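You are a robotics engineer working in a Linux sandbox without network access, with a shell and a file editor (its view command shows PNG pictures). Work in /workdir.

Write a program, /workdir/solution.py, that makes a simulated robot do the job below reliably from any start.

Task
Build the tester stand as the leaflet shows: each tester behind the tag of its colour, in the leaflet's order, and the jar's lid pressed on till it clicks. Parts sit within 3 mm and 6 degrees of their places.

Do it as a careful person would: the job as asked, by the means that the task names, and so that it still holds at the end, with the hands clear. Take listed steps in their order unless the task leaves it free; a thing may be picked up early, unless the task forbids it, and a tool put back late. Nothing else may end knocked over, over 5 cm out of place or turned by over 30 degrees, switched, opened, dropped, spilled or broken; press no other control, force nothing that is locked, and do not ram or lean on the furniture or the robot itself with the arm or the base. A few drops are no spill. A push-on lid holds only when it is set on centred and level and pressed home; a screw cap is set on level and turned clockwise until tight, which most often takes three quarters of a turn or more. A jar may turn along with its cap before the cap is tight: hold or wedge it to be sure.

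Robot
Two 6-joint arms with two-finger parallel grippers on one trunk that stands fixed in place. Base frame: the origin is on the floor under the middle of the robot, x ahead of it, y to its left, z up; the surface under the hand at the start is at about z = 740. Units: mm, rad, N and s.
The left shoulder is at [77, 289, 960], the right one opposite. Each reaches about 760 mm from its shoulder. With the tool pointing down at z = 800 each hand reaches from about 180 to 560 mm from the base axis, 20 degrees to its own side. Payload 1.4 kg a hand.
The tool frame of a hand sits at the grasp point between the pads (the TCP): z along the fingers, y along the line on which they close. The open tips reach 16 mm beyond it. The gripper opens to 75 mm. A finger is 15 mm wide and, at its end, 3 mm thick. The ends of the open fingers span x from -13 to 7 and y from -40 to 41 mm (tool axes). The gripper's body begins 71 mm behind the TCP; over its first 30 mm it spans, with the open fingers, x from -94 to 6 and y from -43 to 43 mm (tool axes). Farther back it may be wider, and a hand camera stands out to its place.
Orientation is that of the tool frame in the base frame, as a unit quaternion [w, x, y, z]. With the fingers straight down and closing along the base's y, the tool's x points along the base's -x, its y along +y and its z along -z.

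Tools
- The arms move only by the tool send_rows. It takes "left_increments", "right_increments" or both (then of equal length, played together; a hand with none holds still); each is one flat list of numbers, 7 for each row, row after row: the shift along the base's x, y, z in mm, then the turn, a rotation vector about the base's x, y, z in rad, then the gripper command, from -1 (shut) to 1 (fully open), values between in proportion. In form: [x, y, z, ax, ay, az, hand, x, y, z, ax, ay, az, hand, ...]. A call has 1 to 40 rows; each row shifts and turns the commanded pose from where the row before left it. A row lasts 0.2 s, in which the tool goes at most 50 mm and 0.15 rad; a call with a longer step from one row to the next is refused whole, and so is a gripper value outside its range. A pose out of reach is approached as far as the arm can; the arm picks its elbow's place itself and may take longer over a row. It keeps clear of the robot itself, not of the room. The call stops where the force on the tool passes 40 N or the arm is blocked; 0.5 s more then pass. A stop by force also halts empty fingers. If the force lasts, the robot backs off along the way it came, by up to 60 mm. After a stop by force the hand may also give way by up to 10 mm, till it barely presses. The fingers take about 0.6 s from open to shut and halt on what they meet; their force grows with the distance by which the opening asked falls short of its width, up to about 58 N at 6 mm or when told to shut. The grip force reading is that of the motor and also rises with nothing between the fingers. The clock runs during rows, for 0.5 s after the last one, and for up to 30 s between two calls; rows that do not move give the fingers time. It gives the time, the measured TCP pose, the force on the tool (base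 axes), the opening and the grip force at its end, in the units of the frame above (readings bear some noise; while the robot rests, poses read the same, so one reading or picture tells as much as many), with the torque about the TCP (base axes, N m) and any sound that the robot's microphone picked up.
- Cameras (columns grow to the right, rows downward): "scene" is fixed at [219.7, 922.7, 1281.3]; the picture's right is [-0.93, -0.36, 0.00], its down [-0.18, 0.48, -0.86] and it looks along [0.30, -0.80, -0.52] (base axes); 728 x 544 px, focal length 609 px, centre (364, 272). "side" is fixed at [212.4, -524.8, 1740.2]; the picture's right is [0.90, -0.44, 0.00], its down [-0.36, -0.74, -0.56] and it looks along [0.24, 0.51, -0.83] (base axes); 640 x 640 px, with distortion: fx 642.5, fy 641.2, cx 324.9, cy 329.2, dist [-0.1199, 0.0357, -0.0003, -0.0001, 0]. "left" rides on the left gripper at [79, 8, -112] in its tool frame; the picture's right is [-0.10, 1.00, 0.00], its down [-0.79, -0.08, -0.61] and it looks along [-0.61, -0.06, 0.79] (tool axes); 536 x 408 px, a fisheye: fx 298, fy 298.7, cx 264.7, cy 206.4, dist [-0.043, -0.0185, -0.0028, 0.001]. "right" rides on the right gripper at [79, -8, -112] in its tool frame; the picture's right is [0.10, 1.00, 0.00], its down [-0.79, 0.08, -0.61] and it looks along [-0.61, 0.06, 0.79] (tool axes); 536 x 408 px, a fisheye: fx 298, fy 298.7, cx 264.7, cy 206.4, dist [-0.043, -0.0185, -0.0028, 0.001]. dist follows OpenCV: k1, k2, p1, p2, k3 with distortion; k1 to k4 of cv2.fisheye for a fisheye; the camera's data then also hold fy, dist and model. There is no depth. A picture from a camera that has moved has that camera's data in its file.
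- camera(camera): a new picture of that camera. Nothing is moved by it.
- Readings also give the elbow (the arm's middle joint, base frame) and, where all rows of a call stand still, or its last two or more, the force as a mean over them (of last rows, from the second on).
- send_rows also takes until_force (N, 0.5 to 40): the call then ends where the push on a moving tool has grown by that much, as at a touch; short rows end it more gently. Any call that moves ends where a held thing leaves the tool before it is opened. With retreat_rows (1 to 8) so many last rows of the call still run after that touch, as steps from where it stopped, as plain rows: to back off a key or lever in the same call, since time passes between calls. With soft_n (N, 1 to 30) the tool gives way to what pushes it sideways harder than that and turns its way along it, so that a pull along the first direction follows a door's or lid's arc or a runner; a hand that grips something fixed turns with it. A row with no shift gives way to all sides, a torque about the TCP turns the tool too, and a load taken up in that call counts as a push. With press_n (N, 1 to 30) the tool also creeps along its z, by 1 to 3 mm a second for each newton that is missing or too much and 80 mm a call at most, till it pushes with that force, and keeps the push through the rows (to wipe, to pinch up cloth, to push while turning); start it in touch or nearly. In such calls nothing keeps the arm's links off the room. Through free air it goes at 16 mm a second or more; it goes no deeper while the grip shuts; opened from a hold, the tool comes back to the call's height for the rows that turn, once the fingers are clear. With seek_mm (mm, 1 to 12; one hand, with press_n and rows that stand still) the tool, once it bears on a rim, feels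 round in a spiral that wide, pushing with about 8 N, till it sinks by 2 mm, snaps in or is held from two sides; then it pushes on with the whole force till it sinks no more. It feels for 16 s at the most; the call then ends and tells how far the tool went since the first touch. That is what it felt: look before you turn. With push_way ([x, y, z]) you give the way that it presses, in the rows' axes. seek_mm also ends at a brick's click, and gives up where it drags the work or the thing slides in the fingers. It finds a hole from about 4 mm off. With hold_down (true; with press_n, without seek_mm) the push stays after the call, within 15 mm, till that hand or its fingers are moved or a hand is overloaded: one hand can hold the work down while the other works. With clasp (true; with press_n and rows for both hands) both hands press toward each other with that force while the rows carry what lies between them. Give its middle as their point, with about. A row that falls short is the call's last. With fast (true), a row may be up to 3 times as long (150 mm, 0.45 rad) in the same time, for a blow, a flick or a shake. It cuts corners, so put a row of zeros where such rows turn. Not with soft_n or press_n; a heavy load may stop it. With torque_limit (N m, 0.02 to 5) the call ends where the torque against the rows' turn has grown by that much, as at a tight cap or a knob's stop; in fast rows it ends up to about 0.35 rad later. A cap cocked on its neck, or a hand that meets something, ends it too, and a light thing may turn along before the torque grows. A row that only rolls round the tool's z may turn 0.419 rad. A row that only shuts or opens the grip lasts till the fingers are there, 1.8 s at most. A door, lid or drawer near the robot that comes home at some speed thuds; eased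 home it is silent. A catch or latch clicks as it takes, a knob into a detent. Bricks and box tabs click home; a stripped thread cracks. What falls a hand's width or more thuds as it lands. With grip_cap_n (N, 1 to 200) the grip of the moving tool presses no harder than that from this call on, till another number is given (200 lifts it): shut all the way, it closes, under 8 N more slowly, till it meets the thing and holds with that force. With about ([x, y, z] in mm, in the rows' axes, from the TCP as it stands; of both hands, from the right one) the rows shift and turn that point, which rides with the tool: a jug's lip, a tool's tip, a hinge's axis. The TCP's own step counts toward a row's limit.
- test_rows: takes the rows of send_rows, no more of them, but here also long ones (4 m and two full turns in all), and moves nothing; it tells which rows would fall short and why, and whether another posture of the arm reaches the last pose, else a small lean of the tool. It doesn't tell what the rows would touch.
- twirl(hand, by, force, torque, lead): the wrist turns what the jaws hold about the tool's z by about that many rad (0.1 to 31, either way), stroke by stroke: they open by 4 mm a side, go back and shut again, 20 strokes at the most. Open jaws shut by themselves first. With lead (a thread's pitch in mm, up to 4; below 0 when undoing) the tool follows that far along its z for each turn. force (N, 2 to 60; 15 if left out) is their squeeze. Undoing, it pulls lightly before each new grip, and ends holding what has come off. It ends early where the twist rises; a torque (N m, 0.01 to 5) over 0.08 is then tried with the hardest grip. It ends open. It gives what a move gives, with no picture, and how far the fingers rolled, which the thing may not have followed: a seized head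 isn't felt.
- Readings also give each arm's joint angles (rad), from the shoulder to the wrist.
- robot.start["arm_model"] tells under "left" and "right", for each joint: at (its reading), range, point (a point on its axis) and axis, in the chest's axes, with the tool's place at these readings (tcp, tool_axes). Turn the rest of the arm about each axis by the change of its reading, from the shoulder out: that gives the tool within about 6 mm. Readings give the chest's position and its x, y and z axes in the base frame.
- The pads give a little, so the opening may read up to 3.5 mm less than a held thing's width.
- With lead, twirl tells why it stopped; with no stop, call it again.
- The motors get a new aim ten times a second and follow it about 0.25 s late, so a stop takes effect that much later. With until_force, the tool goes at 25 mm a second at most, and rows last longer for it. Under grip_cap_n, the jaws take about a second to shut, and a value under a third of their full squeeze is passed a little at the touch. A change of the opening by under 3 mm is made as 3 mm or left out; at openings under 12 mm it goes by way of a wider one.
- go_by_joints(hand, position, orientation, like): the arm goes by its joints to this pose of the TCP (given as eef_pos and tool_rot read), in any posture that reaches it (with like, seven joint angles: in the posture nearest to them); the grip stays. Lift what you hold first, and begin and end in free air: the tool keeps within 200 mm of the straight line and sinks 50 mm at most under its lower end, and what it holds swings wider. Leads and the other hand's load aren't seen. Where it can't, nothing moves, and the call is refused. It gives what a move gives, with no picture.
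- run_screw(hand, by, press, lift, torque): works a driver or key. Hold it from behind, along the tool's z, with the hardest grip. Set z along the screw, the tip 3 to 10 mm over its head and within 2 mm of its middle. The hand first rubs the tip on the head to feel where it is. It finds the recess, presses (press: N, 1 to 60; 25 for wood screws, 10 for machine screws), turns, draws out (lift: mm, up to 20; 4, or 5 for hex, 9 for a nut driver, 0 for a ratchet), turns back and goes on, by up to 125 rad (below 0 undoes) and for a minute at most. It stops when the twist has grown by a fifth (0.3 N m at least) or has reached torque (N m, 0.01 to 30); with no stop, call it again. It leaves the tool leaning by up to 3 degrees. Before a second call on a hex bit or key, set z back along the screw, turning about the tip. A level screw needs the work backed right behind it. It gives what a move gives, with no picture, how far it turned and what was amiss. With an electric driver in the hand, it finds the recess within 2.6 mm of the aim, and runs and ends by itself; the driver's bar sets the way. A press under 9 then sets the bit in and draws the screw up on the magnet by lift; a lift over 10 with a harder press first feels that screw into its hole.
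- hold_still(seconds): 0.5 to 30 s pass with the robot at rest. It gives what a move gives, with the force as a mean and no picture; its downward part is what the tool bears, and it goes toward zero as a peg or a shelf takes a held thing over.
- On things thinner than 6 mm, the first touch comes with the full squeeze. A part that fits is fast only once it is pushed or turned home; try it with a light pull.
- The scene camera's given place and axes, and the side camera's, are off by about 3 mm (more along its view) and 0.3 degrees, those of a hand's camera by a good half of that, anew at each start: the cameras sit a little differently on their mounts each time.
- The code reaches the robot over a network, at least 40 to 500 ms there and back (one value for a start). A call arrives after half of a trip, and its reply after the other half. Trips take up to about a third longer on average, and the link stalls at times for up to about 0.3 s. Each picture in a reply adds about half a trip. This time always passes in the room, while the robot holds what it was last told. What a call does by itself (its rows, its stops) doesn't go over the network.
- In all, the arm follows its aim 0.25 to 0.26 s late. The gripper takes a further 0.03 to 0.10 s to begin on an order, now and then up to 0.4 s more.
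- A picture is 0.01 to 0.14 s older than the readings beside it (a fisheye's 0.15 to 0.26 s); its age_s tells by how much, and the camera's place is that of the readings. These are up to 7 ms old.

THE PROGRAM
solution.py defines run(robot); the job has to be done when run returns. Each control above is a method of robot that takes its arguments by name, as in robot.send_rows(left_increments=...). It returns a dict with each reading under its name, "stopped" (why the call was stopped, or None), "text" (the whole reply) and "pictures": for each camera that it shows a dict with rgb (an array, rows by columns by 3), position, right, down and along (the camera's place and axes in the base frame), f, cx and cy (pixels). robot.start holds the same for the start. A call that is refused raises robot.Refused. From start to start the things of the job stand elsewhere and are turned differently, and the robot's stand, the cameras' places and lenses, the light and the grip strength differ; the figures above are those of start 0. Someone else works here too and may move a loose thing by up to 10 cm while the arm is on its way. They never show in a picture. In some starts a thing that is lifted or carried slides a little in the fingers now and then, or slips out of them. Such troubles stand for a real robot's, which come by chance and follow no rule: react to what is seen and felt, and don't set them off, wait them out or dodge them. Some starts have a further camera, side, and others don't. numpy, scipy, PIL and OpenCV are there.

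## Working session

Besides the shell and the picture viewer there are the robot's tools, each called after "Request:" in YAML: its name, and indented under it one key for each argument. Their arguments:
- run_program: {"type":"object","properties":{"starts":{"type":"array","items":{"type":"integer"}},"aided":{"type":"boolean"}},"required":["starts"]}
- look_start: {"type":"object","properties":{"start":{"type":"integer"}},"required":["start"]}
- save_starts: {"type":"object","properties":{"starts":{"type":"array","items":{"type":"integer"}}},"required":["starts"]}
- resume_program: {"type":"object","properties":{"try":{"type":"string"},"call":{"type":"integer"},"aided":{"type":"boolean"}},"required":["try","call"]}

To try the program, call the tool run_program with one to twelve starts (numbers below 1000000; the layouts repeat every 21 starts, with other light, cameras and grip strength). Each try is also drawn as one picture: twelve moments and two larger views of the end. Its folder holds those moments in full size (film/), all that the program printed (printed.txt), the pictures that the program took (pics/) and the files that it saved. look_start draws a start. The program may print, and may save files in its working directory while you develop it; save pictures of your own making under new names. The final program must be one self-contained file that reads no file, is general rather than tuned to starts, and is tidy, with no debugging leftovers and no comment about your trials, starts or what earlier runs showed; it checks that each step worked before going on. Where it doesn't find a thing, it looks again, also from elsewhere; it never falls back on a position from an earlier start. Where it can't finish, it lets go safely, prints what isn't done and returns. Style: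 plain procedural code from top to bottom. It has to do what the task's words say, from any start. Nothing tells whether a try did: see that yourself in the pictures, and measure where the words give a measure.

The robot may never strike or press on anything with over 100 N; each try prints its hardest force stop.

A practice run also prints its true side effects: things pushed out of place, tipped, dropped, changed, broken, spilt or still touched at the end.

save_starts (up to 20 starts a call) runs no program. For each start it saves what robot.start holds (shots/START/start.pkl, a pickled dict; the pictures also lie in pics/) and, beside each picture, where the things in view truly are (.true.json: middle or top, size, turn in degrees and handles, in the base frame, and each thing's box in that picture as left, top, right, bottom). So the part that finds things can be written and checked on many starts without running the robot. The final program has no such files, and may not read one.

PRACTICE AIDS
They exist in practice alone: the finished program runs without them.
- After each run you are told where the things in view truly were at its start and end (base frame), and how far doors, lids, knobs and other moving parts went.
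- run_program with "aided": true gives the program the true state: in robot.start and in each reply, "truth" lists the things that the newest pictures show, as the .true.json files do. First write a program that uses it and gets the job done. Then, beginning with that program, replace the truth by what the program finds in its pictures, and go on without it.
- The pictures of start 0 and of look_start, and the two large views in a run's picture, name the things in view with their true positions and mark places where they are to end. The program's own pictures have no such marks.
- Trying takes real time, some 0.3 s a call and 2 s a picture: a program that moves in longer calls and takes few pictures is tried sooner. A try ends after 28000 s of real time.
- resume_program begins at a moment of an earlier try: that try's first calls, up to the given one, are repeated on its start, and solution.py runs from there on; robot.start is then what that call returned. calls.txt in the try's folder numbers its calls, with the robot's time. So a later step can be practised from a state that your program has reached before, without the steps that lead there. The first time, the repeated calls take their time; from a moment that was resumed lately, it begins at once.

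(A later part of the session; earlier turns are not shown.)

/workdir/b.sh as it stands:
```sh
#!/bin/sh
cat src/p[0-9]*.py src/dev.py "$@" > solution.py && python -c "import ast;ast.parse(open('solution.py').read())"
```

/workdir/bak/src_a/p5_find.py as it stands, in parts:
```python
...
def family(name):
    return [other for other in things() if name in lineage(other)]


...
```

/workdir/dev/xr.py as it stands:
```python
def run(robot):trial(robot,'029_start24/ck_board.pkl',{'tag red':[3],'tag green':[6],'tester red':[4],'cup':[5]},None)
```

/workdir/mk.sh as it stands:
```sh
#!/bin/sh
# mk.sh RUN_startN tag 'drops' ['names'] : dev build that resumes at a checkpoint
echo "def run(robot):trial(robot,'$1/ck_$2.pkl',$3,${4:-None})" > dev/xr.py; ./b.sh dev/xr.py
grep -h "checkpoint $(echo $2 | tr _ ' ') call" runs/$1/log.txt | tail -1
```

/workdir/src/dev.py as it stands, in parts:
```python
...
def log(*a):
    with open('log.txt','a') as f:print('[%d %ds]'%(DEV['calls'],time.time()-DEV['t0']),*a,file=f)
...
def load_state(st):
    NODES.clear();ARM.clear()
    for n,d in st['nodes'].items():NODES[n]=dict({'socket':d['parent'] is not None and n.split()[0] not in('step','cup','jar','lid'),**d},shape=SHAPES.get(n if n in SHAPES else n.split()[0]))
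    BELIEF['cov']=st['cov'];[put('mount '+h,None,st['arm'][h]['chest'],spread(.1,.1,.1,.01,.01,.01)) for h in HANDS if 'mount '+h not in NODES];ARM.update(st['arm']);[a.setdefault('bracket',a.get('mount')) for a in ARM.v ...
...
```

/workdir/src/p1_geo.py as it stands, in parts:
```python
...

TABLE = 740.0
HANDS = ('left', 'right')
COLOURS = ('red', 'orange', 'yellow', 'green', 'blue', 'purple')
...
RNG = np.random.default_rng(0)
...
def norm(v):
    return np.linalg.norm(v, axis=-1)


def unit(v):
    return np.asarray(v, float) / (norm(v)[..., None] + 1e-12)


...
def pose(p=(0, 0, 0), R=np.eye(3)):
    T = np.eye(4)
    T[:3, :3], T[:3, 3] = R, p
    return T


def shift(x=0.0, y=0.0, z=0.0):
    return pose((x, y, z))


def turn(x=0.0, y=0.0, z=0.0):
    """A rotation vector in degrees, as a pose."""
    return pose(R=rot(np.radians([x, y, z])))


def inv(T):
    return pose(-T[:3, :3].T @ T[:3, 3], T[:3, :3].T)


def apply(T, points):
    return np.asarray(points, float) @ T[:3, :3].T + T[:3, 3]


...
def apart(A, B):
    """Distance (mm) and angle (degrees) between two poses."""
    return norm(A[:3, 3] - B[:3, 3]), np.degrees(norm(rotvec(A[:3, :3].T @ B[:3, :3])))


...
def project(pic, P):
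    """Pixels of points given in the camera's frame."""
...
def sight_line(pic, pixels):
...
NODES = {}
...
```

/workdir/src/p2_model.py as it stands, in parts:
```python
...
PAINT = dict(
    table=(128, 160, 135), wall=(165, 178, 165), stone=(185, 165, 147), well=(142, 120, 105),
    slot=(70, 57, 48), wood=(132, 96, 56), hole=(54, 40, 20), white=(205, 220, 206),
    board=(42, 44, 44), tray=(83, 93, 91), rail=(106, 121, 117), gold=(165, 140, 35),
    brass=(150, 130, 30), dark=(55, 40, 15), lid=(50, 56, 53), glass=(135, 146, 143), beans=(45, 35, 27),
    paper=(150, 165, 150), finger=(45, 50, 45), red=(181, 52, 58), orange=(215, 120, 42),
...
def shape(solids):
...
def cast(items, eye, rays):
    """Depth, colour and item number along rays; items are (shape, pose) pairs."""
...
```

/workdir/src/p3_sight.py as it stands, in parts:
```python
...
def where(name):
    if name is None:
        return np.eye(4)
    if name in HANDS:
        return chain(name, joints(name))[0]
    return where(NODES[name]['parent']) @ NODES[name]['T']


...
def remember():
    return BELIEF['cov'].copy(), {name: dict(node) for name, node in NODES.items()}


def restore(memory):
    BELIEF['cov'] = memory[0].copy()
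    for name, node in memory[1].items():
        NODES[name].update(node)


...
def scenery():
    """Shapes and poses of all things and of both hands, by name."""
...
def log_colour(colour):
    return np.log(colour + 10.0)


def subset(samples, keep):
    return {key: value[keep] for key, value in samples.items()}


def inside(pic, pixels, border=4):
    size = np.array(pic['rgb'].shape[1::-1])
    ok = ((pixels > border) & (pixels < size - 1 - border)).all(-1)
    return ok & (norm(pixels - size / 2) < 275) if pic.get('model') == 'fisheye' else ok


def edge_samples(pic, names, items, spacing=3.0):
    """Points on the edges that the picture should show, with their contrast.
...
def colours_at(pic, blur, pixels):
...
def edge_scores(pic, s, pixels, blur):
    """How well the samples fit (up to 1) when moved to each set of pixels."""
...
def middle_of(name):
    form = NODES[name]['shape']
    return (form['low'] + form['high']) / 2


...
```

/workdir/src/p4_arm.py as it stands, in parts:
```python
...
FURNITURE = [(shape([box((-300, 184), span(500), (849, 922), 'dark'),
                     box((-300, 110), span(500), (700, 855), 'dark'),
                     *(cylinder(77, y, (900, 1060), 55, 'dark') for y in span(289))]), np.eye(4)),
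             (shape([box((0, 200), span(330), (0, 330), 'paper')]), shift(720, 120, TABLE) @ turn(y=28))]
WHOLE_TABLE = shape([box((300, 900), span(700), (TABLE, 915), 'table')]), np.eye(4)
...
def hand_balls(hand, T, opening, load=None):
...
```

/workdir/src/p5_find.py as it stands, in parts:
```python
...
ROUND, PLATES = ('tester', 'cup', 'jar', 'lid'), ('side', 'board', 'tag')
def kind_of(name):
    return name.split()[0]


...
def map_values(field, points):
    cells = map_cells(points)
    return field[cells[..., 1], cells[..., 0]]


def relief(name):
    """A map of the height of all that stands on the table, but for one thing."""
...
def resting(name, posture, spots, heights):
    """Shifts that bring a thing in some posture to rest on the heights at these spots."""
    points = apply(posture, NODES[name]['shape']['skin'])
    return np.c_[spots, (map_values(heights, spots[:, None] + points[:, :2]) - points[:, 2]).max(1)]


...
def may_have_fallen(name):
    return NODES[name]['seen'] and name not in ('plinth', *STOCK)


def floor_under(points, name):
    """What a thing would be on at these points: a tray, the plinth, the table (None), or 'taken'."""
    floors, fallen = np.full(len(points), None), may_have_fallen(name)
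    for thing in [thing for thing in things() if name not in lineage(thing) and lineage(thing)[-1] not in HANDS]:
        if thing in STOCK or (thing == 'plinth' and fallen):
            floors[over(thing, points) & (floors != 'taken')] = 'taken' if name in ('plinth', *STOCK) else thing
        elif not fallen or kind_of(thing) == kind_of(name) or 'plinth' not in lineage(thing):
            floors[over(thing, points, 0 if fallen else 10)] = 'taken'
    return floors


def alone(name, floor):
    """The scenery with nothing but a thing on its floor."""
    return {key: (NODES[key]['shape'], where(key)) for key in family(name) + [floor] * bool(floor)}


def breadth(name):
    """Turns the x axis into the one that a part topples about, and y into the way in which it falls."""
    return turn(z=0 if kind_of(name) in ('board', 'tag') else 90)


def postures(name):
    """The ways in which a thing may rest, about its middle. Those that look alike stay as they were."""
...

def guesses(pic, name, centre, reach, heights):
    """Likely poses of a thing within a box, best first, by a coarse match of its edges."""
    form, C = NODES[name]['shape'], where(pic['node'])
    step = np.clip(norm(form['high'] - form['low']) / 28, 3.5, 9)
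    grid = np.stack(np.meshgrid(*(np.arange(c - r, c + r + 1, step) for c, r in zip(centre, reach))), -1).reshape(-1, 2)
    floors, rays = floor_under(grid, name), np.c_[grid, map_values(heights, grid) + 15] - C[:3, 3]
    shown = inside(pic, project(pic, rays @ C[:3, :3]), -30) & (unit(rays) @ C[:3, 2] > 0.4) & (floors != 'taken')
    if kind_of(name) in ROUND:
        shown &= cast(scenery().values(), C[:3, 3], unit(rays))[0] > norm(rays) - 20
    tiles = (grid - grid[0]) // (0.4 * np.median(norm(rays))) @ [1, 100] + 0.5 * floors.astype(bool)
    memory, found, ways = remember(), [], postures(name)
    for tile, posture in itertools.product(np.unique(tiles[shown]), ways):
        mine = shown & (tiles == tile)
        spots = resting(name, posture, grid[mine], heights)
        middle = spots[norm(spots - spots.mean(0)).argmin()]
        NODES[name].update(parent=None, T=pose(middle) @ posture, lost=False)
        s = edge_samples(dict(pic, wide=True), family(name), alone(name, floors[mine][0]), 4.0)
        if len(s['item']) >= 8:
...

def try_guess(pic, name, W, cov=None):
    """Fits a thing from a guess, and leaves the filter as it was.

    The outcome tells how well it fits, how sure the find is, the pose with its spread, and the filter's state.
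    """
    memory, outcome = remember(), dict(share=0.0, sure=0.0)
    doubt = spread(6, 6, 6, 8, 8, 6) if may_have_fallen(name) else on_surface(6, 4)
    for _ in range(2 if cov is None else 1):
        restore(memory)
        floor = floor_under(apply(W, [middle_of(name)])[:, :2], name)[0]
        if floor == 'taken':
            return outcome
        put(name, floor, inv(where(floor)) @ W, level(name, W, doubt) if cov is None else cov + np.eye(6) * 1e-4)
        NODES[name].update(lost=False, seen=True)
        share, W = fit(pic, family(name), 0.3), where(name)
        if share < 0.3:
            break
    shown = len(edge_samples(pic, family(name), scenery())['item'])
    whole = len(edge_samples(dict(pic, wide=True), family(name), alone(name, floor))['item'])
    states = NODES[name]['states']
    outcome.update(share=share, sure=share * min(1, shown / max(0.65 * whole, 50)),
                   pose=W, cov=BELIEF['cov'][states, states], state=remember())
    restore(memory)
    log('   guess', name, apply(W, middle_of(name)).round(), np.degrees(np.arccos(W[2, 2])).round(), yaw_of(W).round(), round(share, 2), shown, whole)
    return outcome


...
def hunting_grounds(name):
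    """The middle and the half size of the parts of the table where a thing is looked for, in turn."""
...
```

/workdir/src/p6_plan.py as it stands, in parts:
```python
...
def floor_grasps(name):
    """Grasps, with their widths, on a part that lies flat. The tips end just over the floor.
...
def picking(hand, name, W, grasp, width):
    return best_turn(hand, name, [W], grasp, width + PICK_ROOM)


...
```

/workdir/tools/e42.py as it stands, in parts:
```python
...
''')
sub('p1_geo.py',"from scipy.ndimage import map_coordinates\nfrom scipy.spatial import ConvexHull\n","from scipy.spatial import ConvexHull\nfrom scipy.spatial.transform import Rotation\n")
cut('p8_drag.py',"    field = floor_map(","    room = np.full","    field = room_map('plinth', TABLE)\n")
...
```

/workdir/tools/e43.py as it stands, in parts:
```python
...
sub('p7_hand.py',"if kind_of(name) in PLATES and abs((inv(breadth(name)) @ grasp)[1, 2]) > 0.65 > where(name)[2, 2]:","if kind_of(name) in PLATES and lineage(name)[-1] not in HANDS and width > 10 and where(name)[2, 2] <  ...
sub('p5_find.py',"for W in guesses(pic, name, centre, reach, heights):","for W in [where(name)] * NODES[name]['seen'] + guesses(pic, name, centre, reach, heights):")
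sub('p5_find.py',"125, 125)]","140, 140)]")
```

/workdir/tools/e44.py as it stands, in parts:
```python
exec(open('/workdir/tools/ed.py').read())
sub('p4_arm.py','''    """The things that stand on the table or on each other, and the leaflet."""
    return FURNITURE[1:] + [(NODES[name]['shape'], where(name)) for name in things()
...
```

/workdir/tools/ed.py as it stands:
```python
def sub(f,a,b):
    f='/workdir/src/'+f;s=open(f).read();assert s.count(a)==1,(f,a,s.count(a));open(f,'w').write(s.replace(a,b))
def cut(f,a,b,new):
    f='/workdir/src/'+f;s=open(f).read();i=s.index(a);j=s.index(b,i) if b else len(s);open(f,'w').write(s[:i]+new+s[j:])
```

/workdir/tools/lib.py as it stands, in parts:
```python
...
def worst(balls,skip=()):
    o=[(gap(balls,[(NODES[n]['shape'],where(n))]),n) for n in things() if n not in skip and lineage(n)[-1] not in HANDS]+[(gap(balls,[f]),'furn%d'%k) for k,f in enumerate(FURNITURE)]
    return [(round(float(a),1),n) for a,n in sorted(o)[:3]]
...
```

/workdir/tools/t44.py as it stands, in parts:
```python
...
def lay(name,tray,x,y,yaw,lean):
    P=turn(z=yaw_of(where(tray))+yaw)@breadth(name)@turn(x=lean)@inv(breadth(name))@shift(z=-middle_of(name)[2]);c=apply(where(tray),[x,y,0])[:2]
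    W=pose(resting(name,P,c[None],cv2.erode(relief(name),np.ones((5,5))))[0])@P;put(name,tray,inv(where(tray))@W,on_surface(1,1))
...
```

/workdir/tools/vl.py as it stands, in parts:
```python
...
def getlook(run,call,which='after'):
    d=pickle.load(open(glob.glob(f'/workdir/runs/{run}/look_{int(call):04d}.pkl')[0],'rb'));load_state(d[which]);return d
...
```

```bash
cd /workdir; cat src/dev.py; cat tools/t43.py; cat tools/t44.py; cat lg.sh tr.sh
```

```text
# ---------------------------------------------------------------- dev only
import pickle,time,os,json
np.set_printoptions(precision=2,suppress=True,linewidth=200)
DEV=dict(calls=0,pics=0,t0=time.time())
class Link:
    def __init__(s,robot): s.r=robot;s.start=robot.start;s.Refused=robot.Refused
    def __getattr__(s,k):
        def f(**kw):
            DEV['calls']+=1;r=getattr(s.r,k)(**kw)
            if 'truth' in r:DEV['truth']=r['truth']
            if k!='camera' and (r.get('stopped') or 'short' in r['text']):log('!!',r['stopped'],[l for l in r['text'].split('\n') if 'short' in l])
            if k!='camera':[log('KEY',x,r[x]) for x in r if not any(w in x for w in('left','right','chest')) and x not in('t','stopped','text','pictures','truth','stops so far')]
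            if k=='camera' and 'heard' in r:log('SOUND',r['heard'])
            return r
        return f
def log(*a):
    with open('log.txt','a') as f:print('[%d %ds]'%(DEV['calls'],time.time()-DEV['t0']),*a,file=f)
def overlay(pic,names=None,k=1.5):
    it=scenery();s=edge_samples(pic,names or things(),it);d,q=find_edges(pic,s,2)
    im=cv2.resize(pic['rgb'][...,::-1],None,fx=k,fy=k,interpolation=cv2.INTER_CUBIC);im=np.clip(im*1.2,0,255).astype(np.uint8)
    for u,dd,qq in zip(s['pixel'],d,q):
        cv2.circle(im,tuple(np.round(((u+.5)*k-.5)*16).astype(int)),10,(0,255,0) if qq>0 and abs(dd)<1 else (0,0,255),-1,cv2.LINE_AA,4)
    return np.ascontiguousarray(im[::-1,::-1]) if pic.get('model')=='fisheye' else im
def state():
    return dict(nodes={n:{k:v for k,v in d.items() if k!='shape'} for n,d in NODES.items()},cov=BELIEF['cov'],arm=ARM,robot={k:v for k,v in ROBOT.items() if k not in('link','reply')},calls=DEV['calls'])
def load_state(st):
    NODES.clear();ARM.clear()
    for n,d in st['nodes'].items():NODES[n]=dict({'socket':d['parent'] is not None and n.split()[0] not in('step','cup','jar','lid'),**d},shape=SHAPES.get(n if n in SHAPES else n.split()[0]))
    BELIEF['cov']=st['cov'];[put('mount '+h,None,st['arm'][h]['chest'],spread(.1,.1,.1,.01,.01,.01)) for h in HANDS if 'mount '+h not in NODES];ARM.update(st['arm']);[a.setdefault('bracket',a.get('mount')) for a in ARM.values()];ROBOT.update(st['robot']);DEV['calls']=st['calls']
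def checkpoint(tag):
    pickle.dump(state(),open('ck_%s.pkl'%tag.replace(' ','_'),'wb'));log('== checkpoint',tag,'call',DEV['calls'])
_look=look
def look(camera,*wanted,**kw):
    before=pickle.dumps(state());t=time.process_time();pic=_look(camera,*wanted,**kw)
    pickle.dump(dict(before=pickle.loads(before),after=state(),pic={k:v for k,v in pic.items() if isinstance(k,str)},wanted=wanted,truth=DEV.get('truth')),open('look_%04d.pkl'%DEV['calls'],'wb'))
    log('look',camera,{str(k):round(float(v),2) for k,v in pic['share'].items()},'%.1fs'%(time.process_time()-t))
    return pic
def six(T): return np.r_[T[:3,3],np.degrees(rotvec(T[:3,:3]))]
def from_truth(tr):
    P=lambda t:shift(*t['centre'][:2],t['foot_top_z'][0])@turn(z=t['yaw'])
    g=lambda n:[P(t) for t in tr if n in t['name']]
    declare_things()
    for n,T in (('plinth',g('plinth')[0]),('left tray',g('name board')[0]@shift(z=-8)),('right tray',g('red tester')[0]@shift(z=-8))):
        put(n,None,T,on_surface(1,1));NODES[n]['lost']=False
    for n,T in zip(('step 1','step 2'),sorted(g('wooden'),key=lambda T:T[0,3])):
        par='left tray' if T[2,3]>743 else None;put(n,par,inv(where(par))@T,on_surface(1,1));NODES[n]['lost']=False
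def true_error(name):
    tr=DEV.get('truth') or [];P=lambda t:shift(*t['centre'][:2],t['foot_top_z'][0])@turn(z=t['yaw'])
    pl=[P(t) for t in tr if 'plinth' in t['name']]
    if not pl:return None
    c=[(norm(np.array(t['centre'])[:2]-where(name)[:2,3])+abs(t['foot_top_z'][0]-where(name)[2,3]),k) for k,t in enumerate(tr) if all(w in t['name'] or w.isdigit() for w in name.split())]
    if not c:return None
    t=tr[min(c)[1]];return six(inv(pl[0]@inv(where('plinth'))@ideal_seat(name))@P(t))[[0,1,2,5]],t['tilt']
_send=send
def send(hand,commands,grips=None,**kw):
    a=ARM[hand];q0=a['read'].copy();r=_send(hand,commands,grips,**kw)
    with open('sends.pkl','ab') as f:pickle.dump(dict(call=DEV['calls'],hand=hand,q0=q0,cmd=np.array(commands),q1=a['read'].copy(),held=held(hand),by=sys._getframe(2).f_code.co_name,force=ROBOT['reply'][hand+'_contact_force']),f)
    return r
import sys
def resume(robot,path):
    ROBOT['link']=Link(robot);load_state(pickle.load(open('/workdir/runs/'+path,'rb')));ROBOT['reply']=robot.start
def report():
    tr=DEV['start truth'] or [];P=lambda t:shift(*t['centre'][:2],t['foot_top_z'][0])@turn(z=t['yaw'])
    o=[]
    for n,key,T in (('plinth','plinth',np.eye(4)),('left tray','name board',shift(z=8)),('right tray','red tester',shift(z=8)),('step 1','wooden',np.eye(4)),('step 2','wooden',np.eye(4))):
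        c=[apart(where(n)@T,P(t)) for t in tr if key in t['name']]
        o.append(n[:2]+(' %d/%d'%min(c) if c and not NODES[n]['lost'] else ' --'))
    for n in ('cup','jar','lid'):o.append('%s %s %s'%(n,(NODES[n]['parent'] or 'T')[0],'--' if NODES[n]['lost'] else NODES[n]['T'][:2,3].round().astype(int).tolist()))
    log('FOUND',' | '.join(o))
_build,_survey,_bring,_run=build,survey,bring_plinth,run
def build(hand,name):_build(hand,name);checkpoint(name)
def survey():_survey();report();checkpoint('found')
def bring_plinth():_bring();checkpoint('dragged')
def run(robot):
    DEV['start truth']=robot.start.get('truth')
    try:_run(Link(robot));log('END')
    except Exception:
        import traceback;log('CRASH',traceback.format_exc());print('crash')
def go_on(robot,path,first):
    resume(robot,path);names=list(BASES)
    try:
        for name,hand,_,_ in build_order()[names.index(first):]:build(hand,name)
        inspect();print('built')
    except Trouble as e:log('GAVE UP',e);print('gave up',e)
    withdraw()
DROP={}
_aim=aim
def aim(hand,name):
    if DROP.get(name):
        k=DROP[name].pop(0);path=route(hand,tool_for(name,entry_pose(name,ENTRY[kind_of(name)][3]+18)))[1][:k]
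        drive(hand,path);hang(name,None);NODES[name]['lost']=True;g=ARM[hand]['grip']=min(1,(ARM[hand]['hold']+14)/37.5-1)
        send(hand,[ARM[hand]['aim']]*3,[g,g,g]);checkpoint(name+' dropped');raise Trouble('DROPPED '+name)
    return _aim(hand,name)
def true_pose(name):
    c=[t for t in DEV.get('truth') or [] if all(w in t['name'] or w.isdigit() for w in name.split())];m=apply(where(name),middle_of(name))
    if not c:return None
    t=min(c,key=lambda t:norm(t['centre']-m));return (m-t['centre']).round(1),t['tilt'],t['yaw']
_find=find
def find(name):
    s=NODES[name]['seen'];_find(name)
    if s:log('REFOUND',name,not NODES[name]['lost'],apply(where(name),middle_of(name)).round(),np.degrees(np.arccos(where(name)[2,2])).round(),yaw_of(where(name)).round(),true_pose(name));checkpoint(name+' refound')
def trial(robot,path,drops,names=None):
    resume(robot,path);DROP.update(drops)
    for name,hand,_,_ in build_order():
        if name in (names or drops):
            try:build(hand,name);print('built',name)
            except Trouble as e:
                log('GAVE UP',e);print('gave up',name,e);NODES[name]['seen']=False
                if held('left') or held('right') or name in FRAME:break
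            except Exception:
                import traceback;log('CRASH',traceback.format_exc());print('crash');break
exec(open('/workdir/tools/vl.py').read().split("if __name__")[0])
for call in (143,146):
    d=getlook('029_start4',call);pic=dict(d['pic']);name='side 2';t=time.time()
    heights=cv2.erode(relief(name),np.ones((5,5)));c,r=hunting_grounds(name)[0]
    G=guesses(pic,name,c,r,heights);print(time.time()-t,[(x['centre'],x['tilt']) for x in d['truth'] if 'side' in x['name']])
    O=[try_guess(pic,name,W) for W in G[:6]];print(time.time()-t)
best=max(O,key=lambda o:o['share']);restore(best['state'])
try:print(choose_rescue(name,0))
except Trouble as e:print(e)
exec(open('/workdir/tools/lib.py').read())
def lay(name,tray,x,y,yaw,lean):
    P=turn(z=yaw_of(where(tray))+yaw)@breadth(name)@turn(x=lean)@inv(breadth(name))@shift(z=-middle_of(name)[2]);c=apply(where(tray),[x,y,0])[:2]
    W=pose(resting(name,P,c[None],cv2.erode(relief(name),np.ones((5,5))))[0])@P;put(name,tray,inv(where(tray))@W,on_surface(1,1))
def plan(name,hand):
    t=time.time()
    try:
        h,g,w=choose_rescue(name,0);T=where(name)@g;print(' pick',h,w,'tilt',np.degrees(np.arccos(-T[2,2])).round(),g[:3,3].round(),worst(hand_balls(h,T,w+15),[name]),solve(h,T)[1].round(1))
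        put(name,h,inv(g),on_surface(1,1));ARM[h]['hold']=w
        if kind_of(name) not in PLATES:print(' down',six(choose_place(h,hand,name)).round());return
        for _ in range(2 if h==hand else 1):
            W,g,w=next_hand_over(hand,name);h=other(h)
            print(' ',h,g[:3,3].round(),g[:3,2].round(1),W[:3,3].round(),round(time.time()-t));put(name,h,inv(g),on_surface(1,1));ARM[h]['hold']=w
    except Trouble as e:print(' ',e)
if __name__=='__main__':
  for ck,name,hand,tray,x,y in (('board','tag red','right','right tray',-70,-85),('board','tester red','right','right tray',0,-40),('step_2','board','left','left tray',0,-55),('dragged','side 1','left','left tray',-40,-130)):
    for yaw,lean in ((10,90),(-10,-90))[:1 if 'tester' in name else 2]:
        load_state(pickle.load(open(f'runs/029_start24/ck_{ck}.pkl','rb')));lay(name,tray,x,y,yaw+90*('tester' in name),lean);print(name,lean,apply(where(name),middle_of(name)).round());plan(name,hand)
#!/bin/sh
# lg.sh RUN[_startN] PATTERN-to-drop [from-call]
grep -hEv "KEYS|${2:-checkpoint}" runs/$1/log.txt | sed -E "s/  +/ /g; s/\[ /[/g; s/ \]/]/g; s/array//; s/[{}']//g; s/ [0-9.]+s$//; s/^\[([0-9]+) [0-9]+s\]/\1/; s/([0-9]\.[0-9])[0-9]+/\1/g" | awk -v f=${3:-0} '$1>=f' | cut -c1-150
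#!/bin/sh
# tr.sh RUN : troubles of a batch
grep -HE "TROUBLE|!!|RELAY|CRASH${2:+|$2}" runs/$1_*/log.txt | sed -E 's/runs.[0-9]+_start//; s/.log.txt:\[([0-9]+) [0-9]+s\]/ \1/; s/TROUBLE//; s/  +/ /g; s/([0-9]\.[0-9])[0-9]+/\1/g' | cut -c1-120 | awk '{k=$1" "$3$4$5$6$7; if(k!=p)print; p=k}'
```

```bash
cd /workdir; cat tools/vl.py tools/lib.py; S=600 python tools/vl.py 029_start4 143 146
```

```text
# vl.py RUN call[:name[:zoom]] ...  -> viz/v.png ; raw crop beside overlay crop
exec(open('/workdir/tools/lib.py').read())
def getlook(run,call,which='after'):
    d=pickle.load(open(glob.glob(f'/workdir/runs/{run}/look_{int(call):04d}.pkl')[0],'rb'));load_state(d[which]);return d
def crop(pic,name,size=int(os.environ.get("S",420)),zoom=None,names=None):
    C=where(pic['node']);f=NODES[name]['shape'];px=project(pic,apply(inv(C)@where(name),f['skin']));c=(px.min(0)+px.max(0))/2
    w=zoom or max(50,(px.max(0)-px.min(0)).max()*1.5);k=size/w;o=c-w/2
    M=np.array([[k,0,-k*o[0]],[0,k,-k*o[1]]]);raw=cv2.warpAffine(pic['rgb'][...,::-1],M,(size,size),flags=cv2.INTER_CUBIC)
    raw=(255*(raw/255.)**.8).astype(np.uint8);im=raw.copy()
    s=edge_samples(pic,names or things(),scenery(),2);d,q=find_edges(pic,s,2)
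    for u,dd,qq in zip(s['pixel'],d,q):cv2.circle(im,tuple(np.round((u-o)*k*16).astype(int)),16,(0,255,0) if qq>0 and abs(dd)<1 else (0,0,255),-1,cv2.LINE_AA,4)
    if pic.get('model')=='fisheye':raw,im=raw[::-1,::-1],im[::-1,::-1]
    return np.ascontiguousarray(np.vstack([raw,im]))
if __name__=='__main__':
    ims=[]
    for a in sys.argv[2:]:
        a=a.split(':');d=getlook(sys.argv[1],a[0]);name=(a[1] if len(a)>1 and a[1] else d['wanted'][0]).replace('_',' ')
        im=crop(dict(d['pic']),name,zoom=float(a[2]) if len(a)>2 else None);cv2.putText(im,a[0],(4,16),0,.55,(255,255,255));ims.append(im)
    cv2.imwrite('/workdir/viz/v.png',np.hstack(ims))
import sys,glob,os
sys.path[:0]=['/workdir/tools']
_src=''.join(open(f).read() for f in sorted(glob.glob('/workdir/src/p[0-9]*.py')))+open('/workdir/src/dev.py').read()
exec(compile(_src,'all','exec'))
from mont import mont
def log(*a): print(*a)
def truth(s):
    T={}
    for f in glob.glob(f'/workdir/shots/{s}/pics/*.true.json'):
        for t in json.load(open(f))['things']: T[(t['name'],tuple(t['centre']))]=t
    return [t for k,t in sorted(T.items())]
class Fake:
    def __init__(s,n): s.start=pickle.load(open(f'/workdir/shots/{n}/start.pkl','rb'))
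    def camera(s,camera): return dict(pictures={camera:s.start['pictures'][camera]})
def begin(n,tr=True):
    NODES.clear();ARM.clear();BELIEF['cov']=np.zeros((0,0));connect(Fake(n))
    if tr:from_truth(truth(n))
def draw(eye,at,f=500,size=(420,340),balls=None):
    eye,at=np.array(eye,float),np.array(at,float);z=unit(at-eye);x=unit(np.cross(z,UP));C=pose(eye,np.c_[x,np.cross(z,x),z])
    pic=dict(f=f,cx=size[0]/2,cy=size[1]/2);uv=np.stack(np.meshgrid(np.arange(size[0]),np.arange(size[1])),-1).reshape(-1,2)
    im=cast(list(scenery().values()),eye,sight_line(pic,uv)@C[:3,:3].T)[1].reshape(size[1],size[0],3)[...,::-1].astype(np.uint8).copy()
    for b in ([] if balls is None else balls):
        P=apply(inv(C),b[:3]);cv2.circle(im,tuple(project(pic,P).astype(int)),int(b[3]*f/norm(P)),(0,0,255))
    return im
def worst(balls,skip=()):
    o=[(gap(balls,[(NODES[n]['shape'],where(n))]),n) for n in things() if n not in skip and lineage(n)[-1] not in HANDS]+[(gap(balls,[f]),'furn%d'%k) for k,f in enumerate(FURNITURE)]
    return [(round(float(a),1),n) for a,n in sorted(o)[:3]]
def pose_arm(h,T,op=None):
    ARM[h]['read']=solve(h,T)[0]-NODES[h]['T']
    if op is not None:ARM[h]['opening']=opTraceback (most recent call last):
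  File "/workdir/tools/vl.py", line 17, in <module>
    a=a.split(':');d=getlook(sys.argv[1],a[0]);name=(a[1] if len(a)>1 and a[1] else d['wanted'][0]).replace('_',' ')
                                                                                    ~~~~~~~~~~~^^^
IndexError: tuple index out of range
```

View /workdir/viz/v.png

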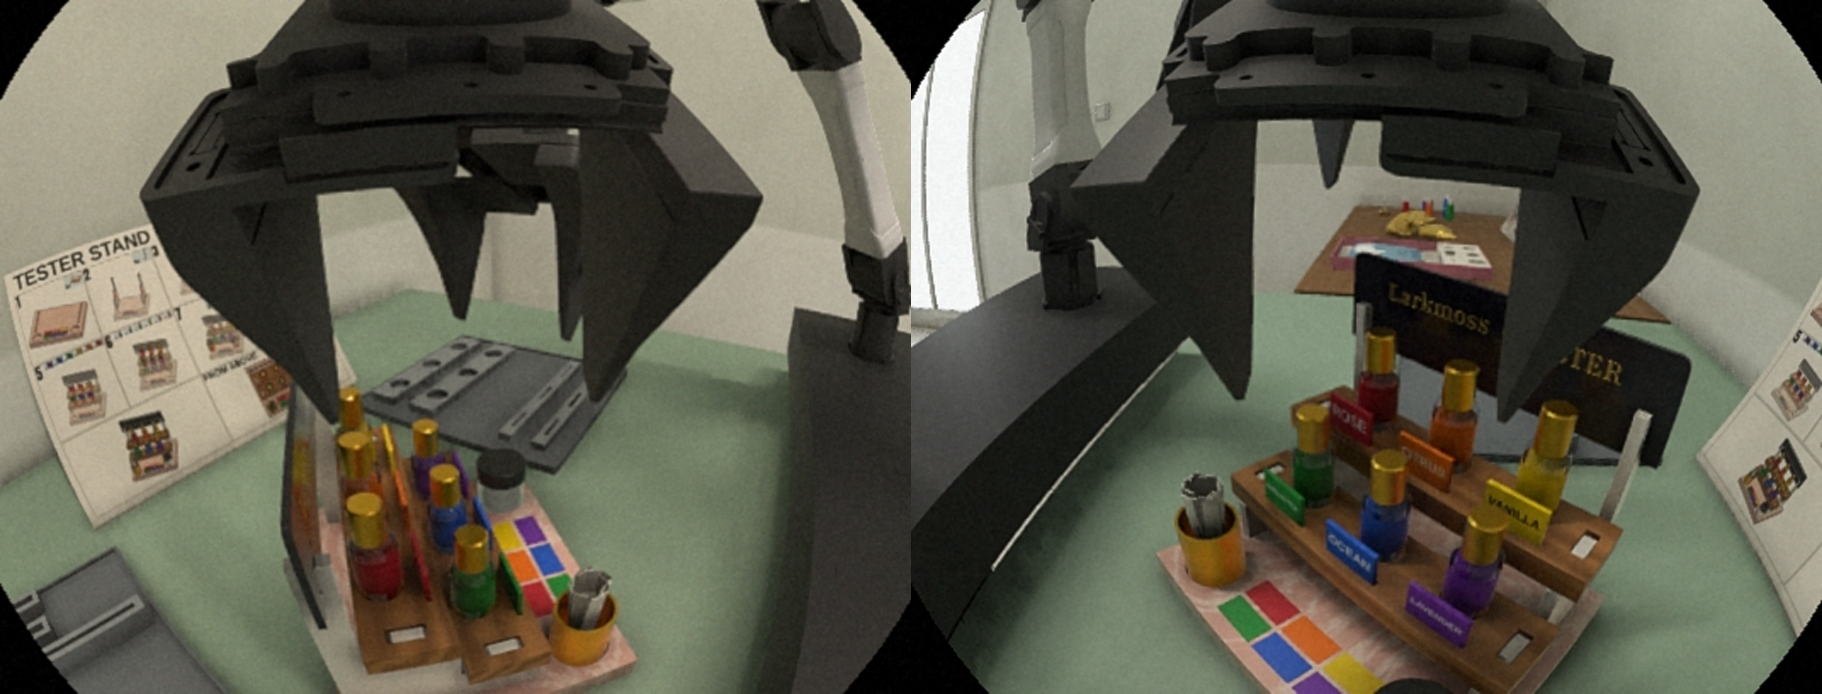

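```bash
cd /workdir; cat > tools/t45.py <<'E'
exec(open('/workdir/tools/vl.py').read().split("if __name__")[0])
ims=[]
for call in sys.argv[2:]:
    d=getlook(sys.argv[1],call);pic=d['pic'];im=pic['rgb'][...,::-1]
    if pic.get('model')=='fisheye':im=im[::-1,::-1]
    ims.append(cv2.resize(np.ascontiguousarray(im),(int(im.shape[1]*480/im.shape[0]),480)))
cv2.imwrite('/workdir/viz/v.png',np.hstack(ims))
E
python tools/t45.py 029_start4 143 146; ls runs/029_start4 | grep look | tail -30 | tr '\n' ' '
```

```text
look_0084.pkl look_0086.pkl look_0094.pkl look_0096.pkl look_0099.pkl look_0104.pkl look_0112.pkl look_0114.pkl look_0115.pkl look_0124.pkl look_0125.pkl look_0127.pkl look_0130.pkl look_0134.pkl look_0139.pkl look_0140.pkl look_0143.pkl look_0144.pkl look_0146.pkl look_0148.pkl look_0150.pkl look_0152.pkl look_0153.pkl look_0155.pkl look_0157.pkl look_0158.pkl look_0160.pkl look_0161.pkl look_0163.pkl look_0165.pkl 
```

View /workdir/viz/v.png

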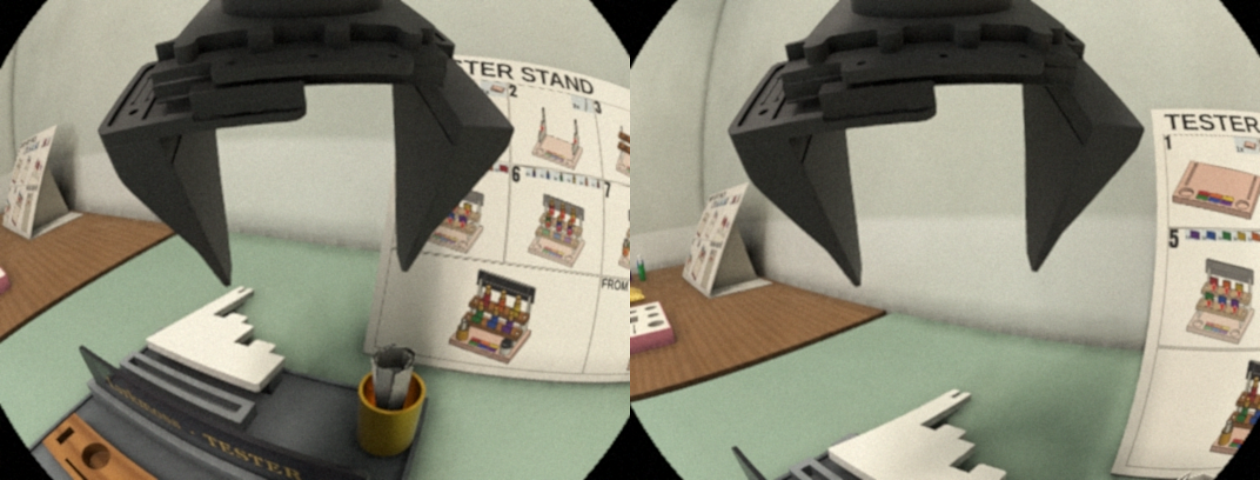

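```bash
cd /workdir; cat > tools/t46.py <<'E'
exec(open('/workdir/tools/vl.py').read().split("if __name__")[0])
d=getlook('029_start4',143);pic=dict(d['pic']);name='side 2'
print([{k:v for k,v in x.items() if k!='box'} for x in d['truth'] if 'side' in x['name']][-1])
print(where(name).round(2), hunting_grounds(name)[0])
heights=cv2.erode(relief(name),np.ones((5,5)))
best=[]
for yaw in range(-180,180,10):
  for lean in (90,-90):
    P=turn(z=yaw)@breadth(name)@turn(x=lean)@inv(breadth(name))@shift(z=-middle_of(name)[2])
    W=pose((708,472,757))@P
    if W[0,2]<0.8:continue
    print(yaw,lean,resting(name,P,np.array([[708.,472]]),heights).round(),end='');o=try_guess(pic,name,W);best.append(o)
b=max(best,key=lambda o:o['sure']);print(b['pose'].round(2));pickle.dump(b['pose'],open('/tmp/W4.pkl','wb'))
E
python tools/t46.py
```

```text
{'name': 'stepped side', 'centre': [708.0, 472.0, 757.0], 'size': [8.0, 120.0, 155.0], 'yaw': -178.0, 'tilt': 100, 'foot_top_z': [740.0, 775.0]}
[[  1.    -0.01   0.   642.74]
 [  0.01   1.     0.   471.03]
 [  0.     0.     1.   740.  ]
 [  0.     0.     0.     1.  ]] [[642.74 471.03]
 [140.   140.  ]]
-180 -90 [[708. 472. 764.]]   guess side 2 [712. 485. 764.] 91.0 -65.0 0.48 221 227
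-170 -90 [[708. 472. 764.]]   guess side 2 [709. 482. 766.] 93.0 -42.0 0.48 229 229
-160 -90 [[708. 472. 764.]]   guess side 2 [714. 487. 762.] 90.0 -81.0 0.46 225 232
-150 -90 [[708. 472. 764.]]   guess side 2 [708. 472. 757.] 90.0 -105.0 0.06 184 202
-30 90 [[708. 472. 764.]]   guess side 2 [708. 478. 756.] 100.0 -179.0 0.96 227 227
-20 90 [[708. 472. 764.]]   guess side 2 [708. 478. 757.] 100.0 -179.0 0.97 222 222
-10 90 [[708. 472. 764.]]   guess side 2 [708. 477. 757.] 100.0 -179.0 0.97 222 222
0 90 [[708. 472. 764.]]   guess side 2 [708. 477. 757.] 100.0 -179.0 0.97 223 223
10 90 [[708. 472. 764.]]   guess side 2 [708. 477. 757.] 100.0 -179.0 0.96 221 221
20 90 [[708. 472. 764.]]   guess side 2 [708. 477. 757.] 100.0 -179.0 0.97 222 222
30 90 [[708. 472. 764.]]   guess side 2 [708. 472. 757.] 90.0 75.0 0.09 206 224
150 -90 [[708. 472. 764.]]   guess side 2 [708. 472. 757.] 90.0 -165.0 0.11 213 261
160 -90 [[708. 472. 764.]]   guess side 2 [708. 472. 757.] 90.0 -155.0 0.2 215 254
170 -90 [[708. 472. 764.]]   guess side 2 [708. 472. 757.] 90.0 -145.0 0.22 216 244
[[ -0.17  -0.02   0.99 631.73]
 [ -0.     1.     0.02 475.71]
 [ -0.99   0.    -0.17 769.68]
 [  0.     0.     0.     1.  ]]
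```

```bash
cd /workdir; cat > /tmp/e.py <<'E'
exec(open('/workdir/tools/ed.py').read())
cut('p5_find.py','def guesses(','def try_guess(','''def tint_of(pic):
    """By how much (log) the colours of a picture differ from the paints."""
    C, pixels = where(pic['node']), RNG.random((800, 2)) * pic['rgb'].shape[1::-1]
    depth, colour, _ = cast(scenery().values(), C[:3, 3], sight_line(pic, pixels) @ C[:3, :3].T)
    known = inside(pic, pixels) & (depth > 150) & (colour != PAINT['wall']).any(1)
    change = log_colour(colours_at(pic, 1.5, pixels)) - log_colour(colour)
    return np.median(np.vstack([change[known], np.zeros(3)]), 0)


def paint_scores(pic, name, moves, tint):
    """How well the colours of a thing's faces fit (up to 1) when it is shifted by each of the moves."""
    C, form, W = where(pic['node']), NODES[name]['shape'], where(name)
    rays = unit(apply(W, RNG.uniform(form['low'], form['high'], (40, 3))) - C[:3, 3])
    depth, colour, item = cast([(form, W)], C[:3, 3], rays)
    points = (depth[:, None] * rays)[item == 0] + moves[:, None]
    change = log_colour(colours_at(pic, 1.5, project(pic, points @ C[:3, :3]))) - log_colour(colour[item == 0]) - tint
    shade = change.mean(-1, keepdims=True)
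    return np.exp(-norm(shade / 0.7) ** 2 - norm((change - shade) / 0.35) ** 2).sum(1) / max(1, (item == 0).sum())


def guesses(pic, name, centre, reach, heights):
    """Likely poses of a thing within a box, best first, by a coarse match of its edges and colours."""
    form, C, tint = NODES[name]['shape'], where(pic['node']), tint_of(pic)
    step = np.clip(norm(form['high'] - form['low']) / 28, 3.5, 9)
    grid = np.stack(np.meshgrid(*(np.arange(c - r, c + r + 1, step) for c, r in zip(centre, reach))), -1).reshape(-1, 2)
    floors, rays = floor_under(grid, name), np.c_[grid, map_values(heights, grid) + 15] - C[:3, 3]
    shown = inside(pic, project(pic, rays @ C[:3, :3]), -30) & (unit(rays) @ C[:3, 2] > 0.4) & (floors != 'taken')
    screens = FURNITURE[1:] + list(scenery().values()) * (kind_of(name) in ROUND)
    shown &= cast(screens, C[:3, 3], unit(rays))[0] > norm(rays) - 20
    tiles = (grid - grid[0]) // (0.4 * np.median(norm(rays))) @ [1, 100] + 0.5 * floors.astype(bool)
    memory, found, ways = remember(), [], postures(name)
    for tile, posture in itertools.product(np.unique(tiles[shown]), ways):
        mine = shown & (tiles == tile)
        spots = resting(name, posture, grid[mine], heights)
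        middle = spots[norm(spots - spots.mean(0)).argmin()]
        NODES[name].update(parent=None, T=pose(middle) @ posture, lost=False)
        s = edge_samples(dict(pic, wide=True), family(name), alone(name, floors[mine][0]), 4.0)
        if len(s['item']) >= 8:
            s = subset(s, np.argsort(-s['sure'] * RNG.random(len(s['sure'])))[:90])
            points = (apply(inv(C), s['point']) + ((spots - middle) @ C[:3, :3])[:, None]).astype(np.float32)
            pixels = project(pic, points)
            blur = float(np.clip(round(0.7 * step * pic['f'] / norm(middle - C[:3, 3])), 1.5, 7))
            score = edge_scores(pic, s, pixels, blur) * inside(pic, pixels).mean(1)
            top = np.argsort(-score)[:40]
            if may_have_fallen(name):
                score[top] *= 0.4 + paint_scores(pic, name, spots[top] - middle, tint)
            found += [(score[k], pose(spots[k]) @ posture) for k in top if score[k] > 0.25]
    restore(memory)
    best = []
    for _, W in sorted(found, key=lambda guess: -guess[0])[:2000]:
        if len(best) < 6 + len(ways) / 40 and all(max(np.divide(apart(W, V), (3 * step, 20))) > 1 for V in best):
            best.append(W)
            log('  g', round(_, 2), apply(W, middle_of(name)).round(), np.degrees(np.arccos(W[2, 2])).round())
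    return best


''')
E
python /tmp/e.py; cat > tools/t43.py <<'E'
exec(open('/workdir/tools/vl.py').read().split("if __name__")[0])
run,name=sys.argv[1],sys.argv[2].replace('_',' ')
for call in sys.argv[3:]:
    d=getlook(run,call);pic=dict(d['pic']);t=time.time()
    heights=cv2.erode(relief(name),np.ones((5,5)));c,r=hunting_grounds(name)[0];print('tint',tint_of(pic))
    G=guesses(pic,name,c,r,heights);print(round(time.time()-t),[(x['centre'],x['tilt']) for x in d['truth'] or [] if all(w in x['name'] or w.isdigit() for w in name.split())])
    O=[try_guess(pic,name,W) for W in G[:int(os.environ.get('N',5))]];print(round(time.time()-t))
E
python tools/t43.py 029_start4 side_2 143 146
```

```text
tint [0.16 0.05 0.05]
  g 0.93 [706. 478. 764.] 90.0
  g 0.92 [580. 506. 812.] 45.0
  g 0.92 [587. 478. 817.] 45.0
  g 0.89 [678. 457. 790.] 70.0
  g 0.87 [748. 513. 818.] 0.0
  g 0.87 [699. 492. 773.] 70.0
  g 0.86 [769. 527. 818.] 0.0
  g 0.86 [594. 457. 817.] 45.0
  g 0.85 [748. 513. 818.] 0.0
  g 0.85 [629. 513. 770.] 70.0
  g 0.84 [587. 464. 817.] 45.0
  g 0.84 [678. 478. 786.] 70.0
  g 0.83 [692. 331. 798.] 45.0
  g 0.83 [643. 443. 834.] 20.0
  g 0.83 [769. 527. 818.] 0.0
29 [([498.0, 63.0, 825.0], 0), ([708.0, 472.0, 757.0], 100)]
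   guess side 2 [708. 478. 757.] 100.0 -179.0 0.97 221 221
   guess side 2 [584. 499. 801.] 38.0 -178.0 0.56 96 96
   guess side 2 [582. 479. 805.] 34.0 -178.0 0.78 235 235
   guess side 2 [679. 457. 784.] 74.0 74.0 0.7 240 240
   guess side 2 [747. 515. 805.] 2.0 -52.0 0.21 163 234
30
tint [0.18 0.07 0.07]
  g 0.74 [748. 373. 818.] 0.0
  g 0.7 [685. 506. 798.] 45.0
  g 0.68 [636. 520. 771.] 70.0
  g 0.67 [636. 506. 779.] 70.0
  g 0.67 [748. 373. 818.] 0.0
  g 0.67 [650. 506. 804.] 45.0
  g 0.66 [685. 506. 798.] 45.0
  g 0.66 [657. 520. 837.] 0.0
  g 0.64 [622. 513. 798.] 45.0
  g 0.63 [692. 506. 798.] 45.0
  g 0.62 [734. 373. 814.] 20.0
  g 0.62 [727. 373. 824.] 0.0
  g 0.61 [657. 478. 817.] 45.0
  g 0.61 [699. 506. 798.] 45.0
  g 0.6 [678. 457. 817.] 45.0
28 [([498.0, 63.0, 825.0], 0), ([708.0, 472.0, 757.0], 100)]
   guess side 2 [755. 370. 807.] 3.0 -89.0 0.94 165 188
   guess side 2 [675. 507. 791.] 50.0 81.0 0.61 113 113
   guess side 2 [645. 520. 769.] 54.0 -82.0 0.43 109 109
   guess side 2 [636. 506. 779.] 70.0 -120.0 0.07 234 281
   guess side 2 [750. 376. 821.] 7.0 98.0 0.36 279 320
29
```

```bash
cd /workdir; cat > /tmp/e.py <<'E'
exec(open('/workdir/tools/ed.py').read())
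sub('p5_find.py',"""    screens = FURNITURE[1:] + list(scenery().values()) * (kind_of(name) in ROUND)
    shown &= cast(screens, C[:3, 3], unit(rays))[0] > norm(rays) - 20
""","""    if kind_of(name) in ROUND:
        shown &= cast(scenery().values(), C[:3, 3], unit(rays))[0] > norm(rays) - 20
""")
sub('p5_find.py',"""                score[top] *= 0.4 + paint_scores(pic, name, spots[top] - middle, tint)
""","""                lofty = np.clip((spots[top, 2] - TABLE - 25) / 150, 0, 0.25)
                score[top] *= (1 - lofty) * (0.4 + paint_scores(pic, name, spots[top] - middle, tint))
""")
sub('p5_find.py',"""    floors, fallen = np.full(len(points), None), may_have_fallen(name)
""","""    floors, fallen = np.where(points[:, 0] < LEAFLET, None, 'taken'), may_have_fallen(name)
""")
sub('p5_find.py',"""            log('  g', round(_, 2), apply(W, middle_of(name)).round(), np.degrees(np.arccos(W[2, 2])).round())
""","")
sub('p1_geo.py',"TABLE = 740.0\n","TABLE, LEAFLET = 740.0, 720.0\n")
sub('p4_arm.py',"shift(720, 120, TABLE)","shift(LEAFLET, 120, TABLE)")
E
python /tmp/e.py; N=4 python tools/t43.py 029_start4 side_2 143 144 148; python - <<'E'
exec(open('/workdir/tools/t44.py').read().split("if __name__")[0])
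load_state(pickle.load(open('runs/029_start24/ck_board.pkl','rb')));name='tester red'
lay(name,'right tray',0,-55,100,90);print(where(name).round(2),len(floor_grasps(name)))
for g,w in floor_grasps(name):
    T=where(name)@g
    if T[2,2]<0:print(g[:3,3].round(),T[:3,2].round(1),T[:3,1].round(1),round(picking('right',name,where(name),g,w)[0],1),worst(hand_balls('right',T,w+15),[name])[:1])
E
```

```text
tint [0.16 0.05 0.05]
26 [([498.0, 63.0, 825.0], 0), ([708.0, 472.0, 757.0], 100)]
   guess side 2 [708. 478. 757.] 100.0 -179.0 0.96 224 224
   guess side 2 [644. 499. 756.] 85.0 -61.0 0.46 171 171
   guess side 2 [690. 493. 768.] 68.0 78.0 0.72 167 177
   guess side 2 [636. 506. 764.] 90.0 -146.0 0.18 247 253
27
tint [0.13 0.02 0.02]
24 [([498.0, 63.0, 825.0], 0), ([708.0, 472.0, 757.0], 100)]
   guess side 2 [708. 477. 757.] 100.0 -179.0 0.97 223 223
   guess side 2 [676. 452. 789.] 74.0 75.0 0.67 239 239
   guess side 2 [643. 499. 757.] 84.0 -63.0 0.43 174 174
   guess side 2 [636. 506. 764.] 90.0 -149.0 0.18 244 251
25
tint [ 0.04 -0.06 -0.07]
31 [([498.0, 63.0, 825.0], 0), ([708.0, 472.0, 757.0], 100)]
   guess side 2 [708. 477. 757.] 100.0 -180.0 0.99 216 223
   guess side 2 [629. 478. 777.] 70.0 -10.0 0.18 249 271
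   guess side 2 [629. 513. 770.] 70.0 -130.0 0.16 265 273
   guess side 2 [643. 506. 776.] 70.0 -150.0 0.11 252 257
32
[[  -0.     -0.19    0.98  495.43]
 [   0.      0.98    0.19 -186.19]
 [  -1.     -0.      0.    758.53]
 [   0.      0.      0.      1.  ]] 12
[-6.  0. 65.] [-0.6 -0.1 -0.8] [ 0.2 -1.   0. ] -100.0 [(1.3, 'right tray')]
[-5. -0. 66.] [-0.7 -0.1 -0.7] [ 0.2 -1.   0. ] -100.0 [(1.3, 'right tray')]
[-6. -0. 65.] [-0.6 -0.1 -0.8] [-0.2  1.  -0. ] -187.2 [(-19.3, 'tester yellow')]
[-7. -0. 64.] [-0.4 -0.1 -0.9] [-0.2  1.  -0. ] -149.2 [(-15.1, 'tester yellow')]
[-5. -0. 41.] [-0.7 -0.1 -0.7] [ 0.2 -1.   0. ] -100.0 [(-5.1, 'jar')]
[-6. -0. 40.] [-0.6 -0.1 -0.8] [-0.2  1.  -0. ] -165.0 [(-23.3, 'tester yellow')]
```

```bash
cd /workdir; ./mk.sh 029_start24 dragged "{'side 1':[7],'step 1':[5],'board':[6]}" "FRAME"
```

```text
[68 455s] == checkpoint dragged call 68
```

Request:
resume_program:
  try: "029_start24"
  call: 68
  aided: true

```text
start 24: the program ran to its end; ended at 770 s after 162 calls; force stops 0; side effects: none; picture: runs/030_start24/film.png
truly, at the start (base frame, mm): pink stone plinth middle [522.0, 127.0, 750.0], turned 37.0 degrees; stepped side middle [578.0, 501.0, 825.0], turned -3.0 degrees; stepped side middle [621.0, 498.0, 825.0], turned -3.0 degrees; wooden step middle [392.0, 457.0, 754.0], turned -93.0 degrees; wooden step middle [468.0, 452.0, 754.0], turned -93.0 degrees; name board middle [530.0, 449.0, 778.0], turned -93.0 degrees; red scent tag middle [471.0, -109.0, 763.0], turned -89.0 degrees; red tester middle [587.0, -177.0, 784.0], turned -89.0 degrees; orange scent tag middle [474.0, -249.0, 763.0], turned -89.0 degrees; orange tester middle [645.0, -106.0, 784.0], turned -89.0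 degrees; yellow scent tag middle [431.0, -110.0, 763.0], turned -89.0 degrees; yellow tester middle [647.0, -176.0, 784.0], turned -89.0 degrees; green scent tag middle [473.0, -179.0, 763.0], turned -89.0 degrees; green tester middle [588.0, -247.0, 784.0], turned -89.0 degrees; blue scent tag middle [434.0, -250.0, 763.0], turned -89.0 degrees; blue tester middle [648.0, -246.0, 784.0], turned -89.0 degrees
truly, at the end (base frame, mm): pink stone plinth middle [398.0, 123.0, 750.0], turned -33.0 degrees; stepped side middle [493.0, 95.0, 825.0], turned -33.0 degrees; stepped side middle [333.0, 198.0, 825.0], turned -33.0 degrees; wooden step middle [392.0, 457.0, 754.0], turned -93.0 degrees; wooden step middle [487.0, 433.0, 756.0], turned -92.0 degrees; name board middle [530.0, 449.0, 778.0], turned -93.0 degrees; red scent tag middle [471.0, -109.0, 763.0], turned -89.0 degrees; red tester middle [587.0, -177.0, 784.0], turned -89.0 degrees; orange scent tag middle [474.0, -249.0, 763.0], turned -89.0 degrees; orange tester middle [645.0, -106.0, 784.0], turned -89.0 degrees; yellow scent tag middle [431.0, -110.0, 763.0], turned -89.0 degrees; yellow tester middle [647.0, -176.0, 784.0], turned -89.0 degrees; green scent tag middle [473.0, -179.0, 763.0], turned -89.0 degrees; green tester middle [588.0, -247.0, 784.0], turned -89.0 degrees; blue scent tag middle [434.0, -250.0, 763.0], turned -89.0 degrees; blue tester middle [648.0, -246.0, 784.0], turned -89.0 degrees
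built side 1
built side 2
gave up step 1 the step 1 cannot be found
```

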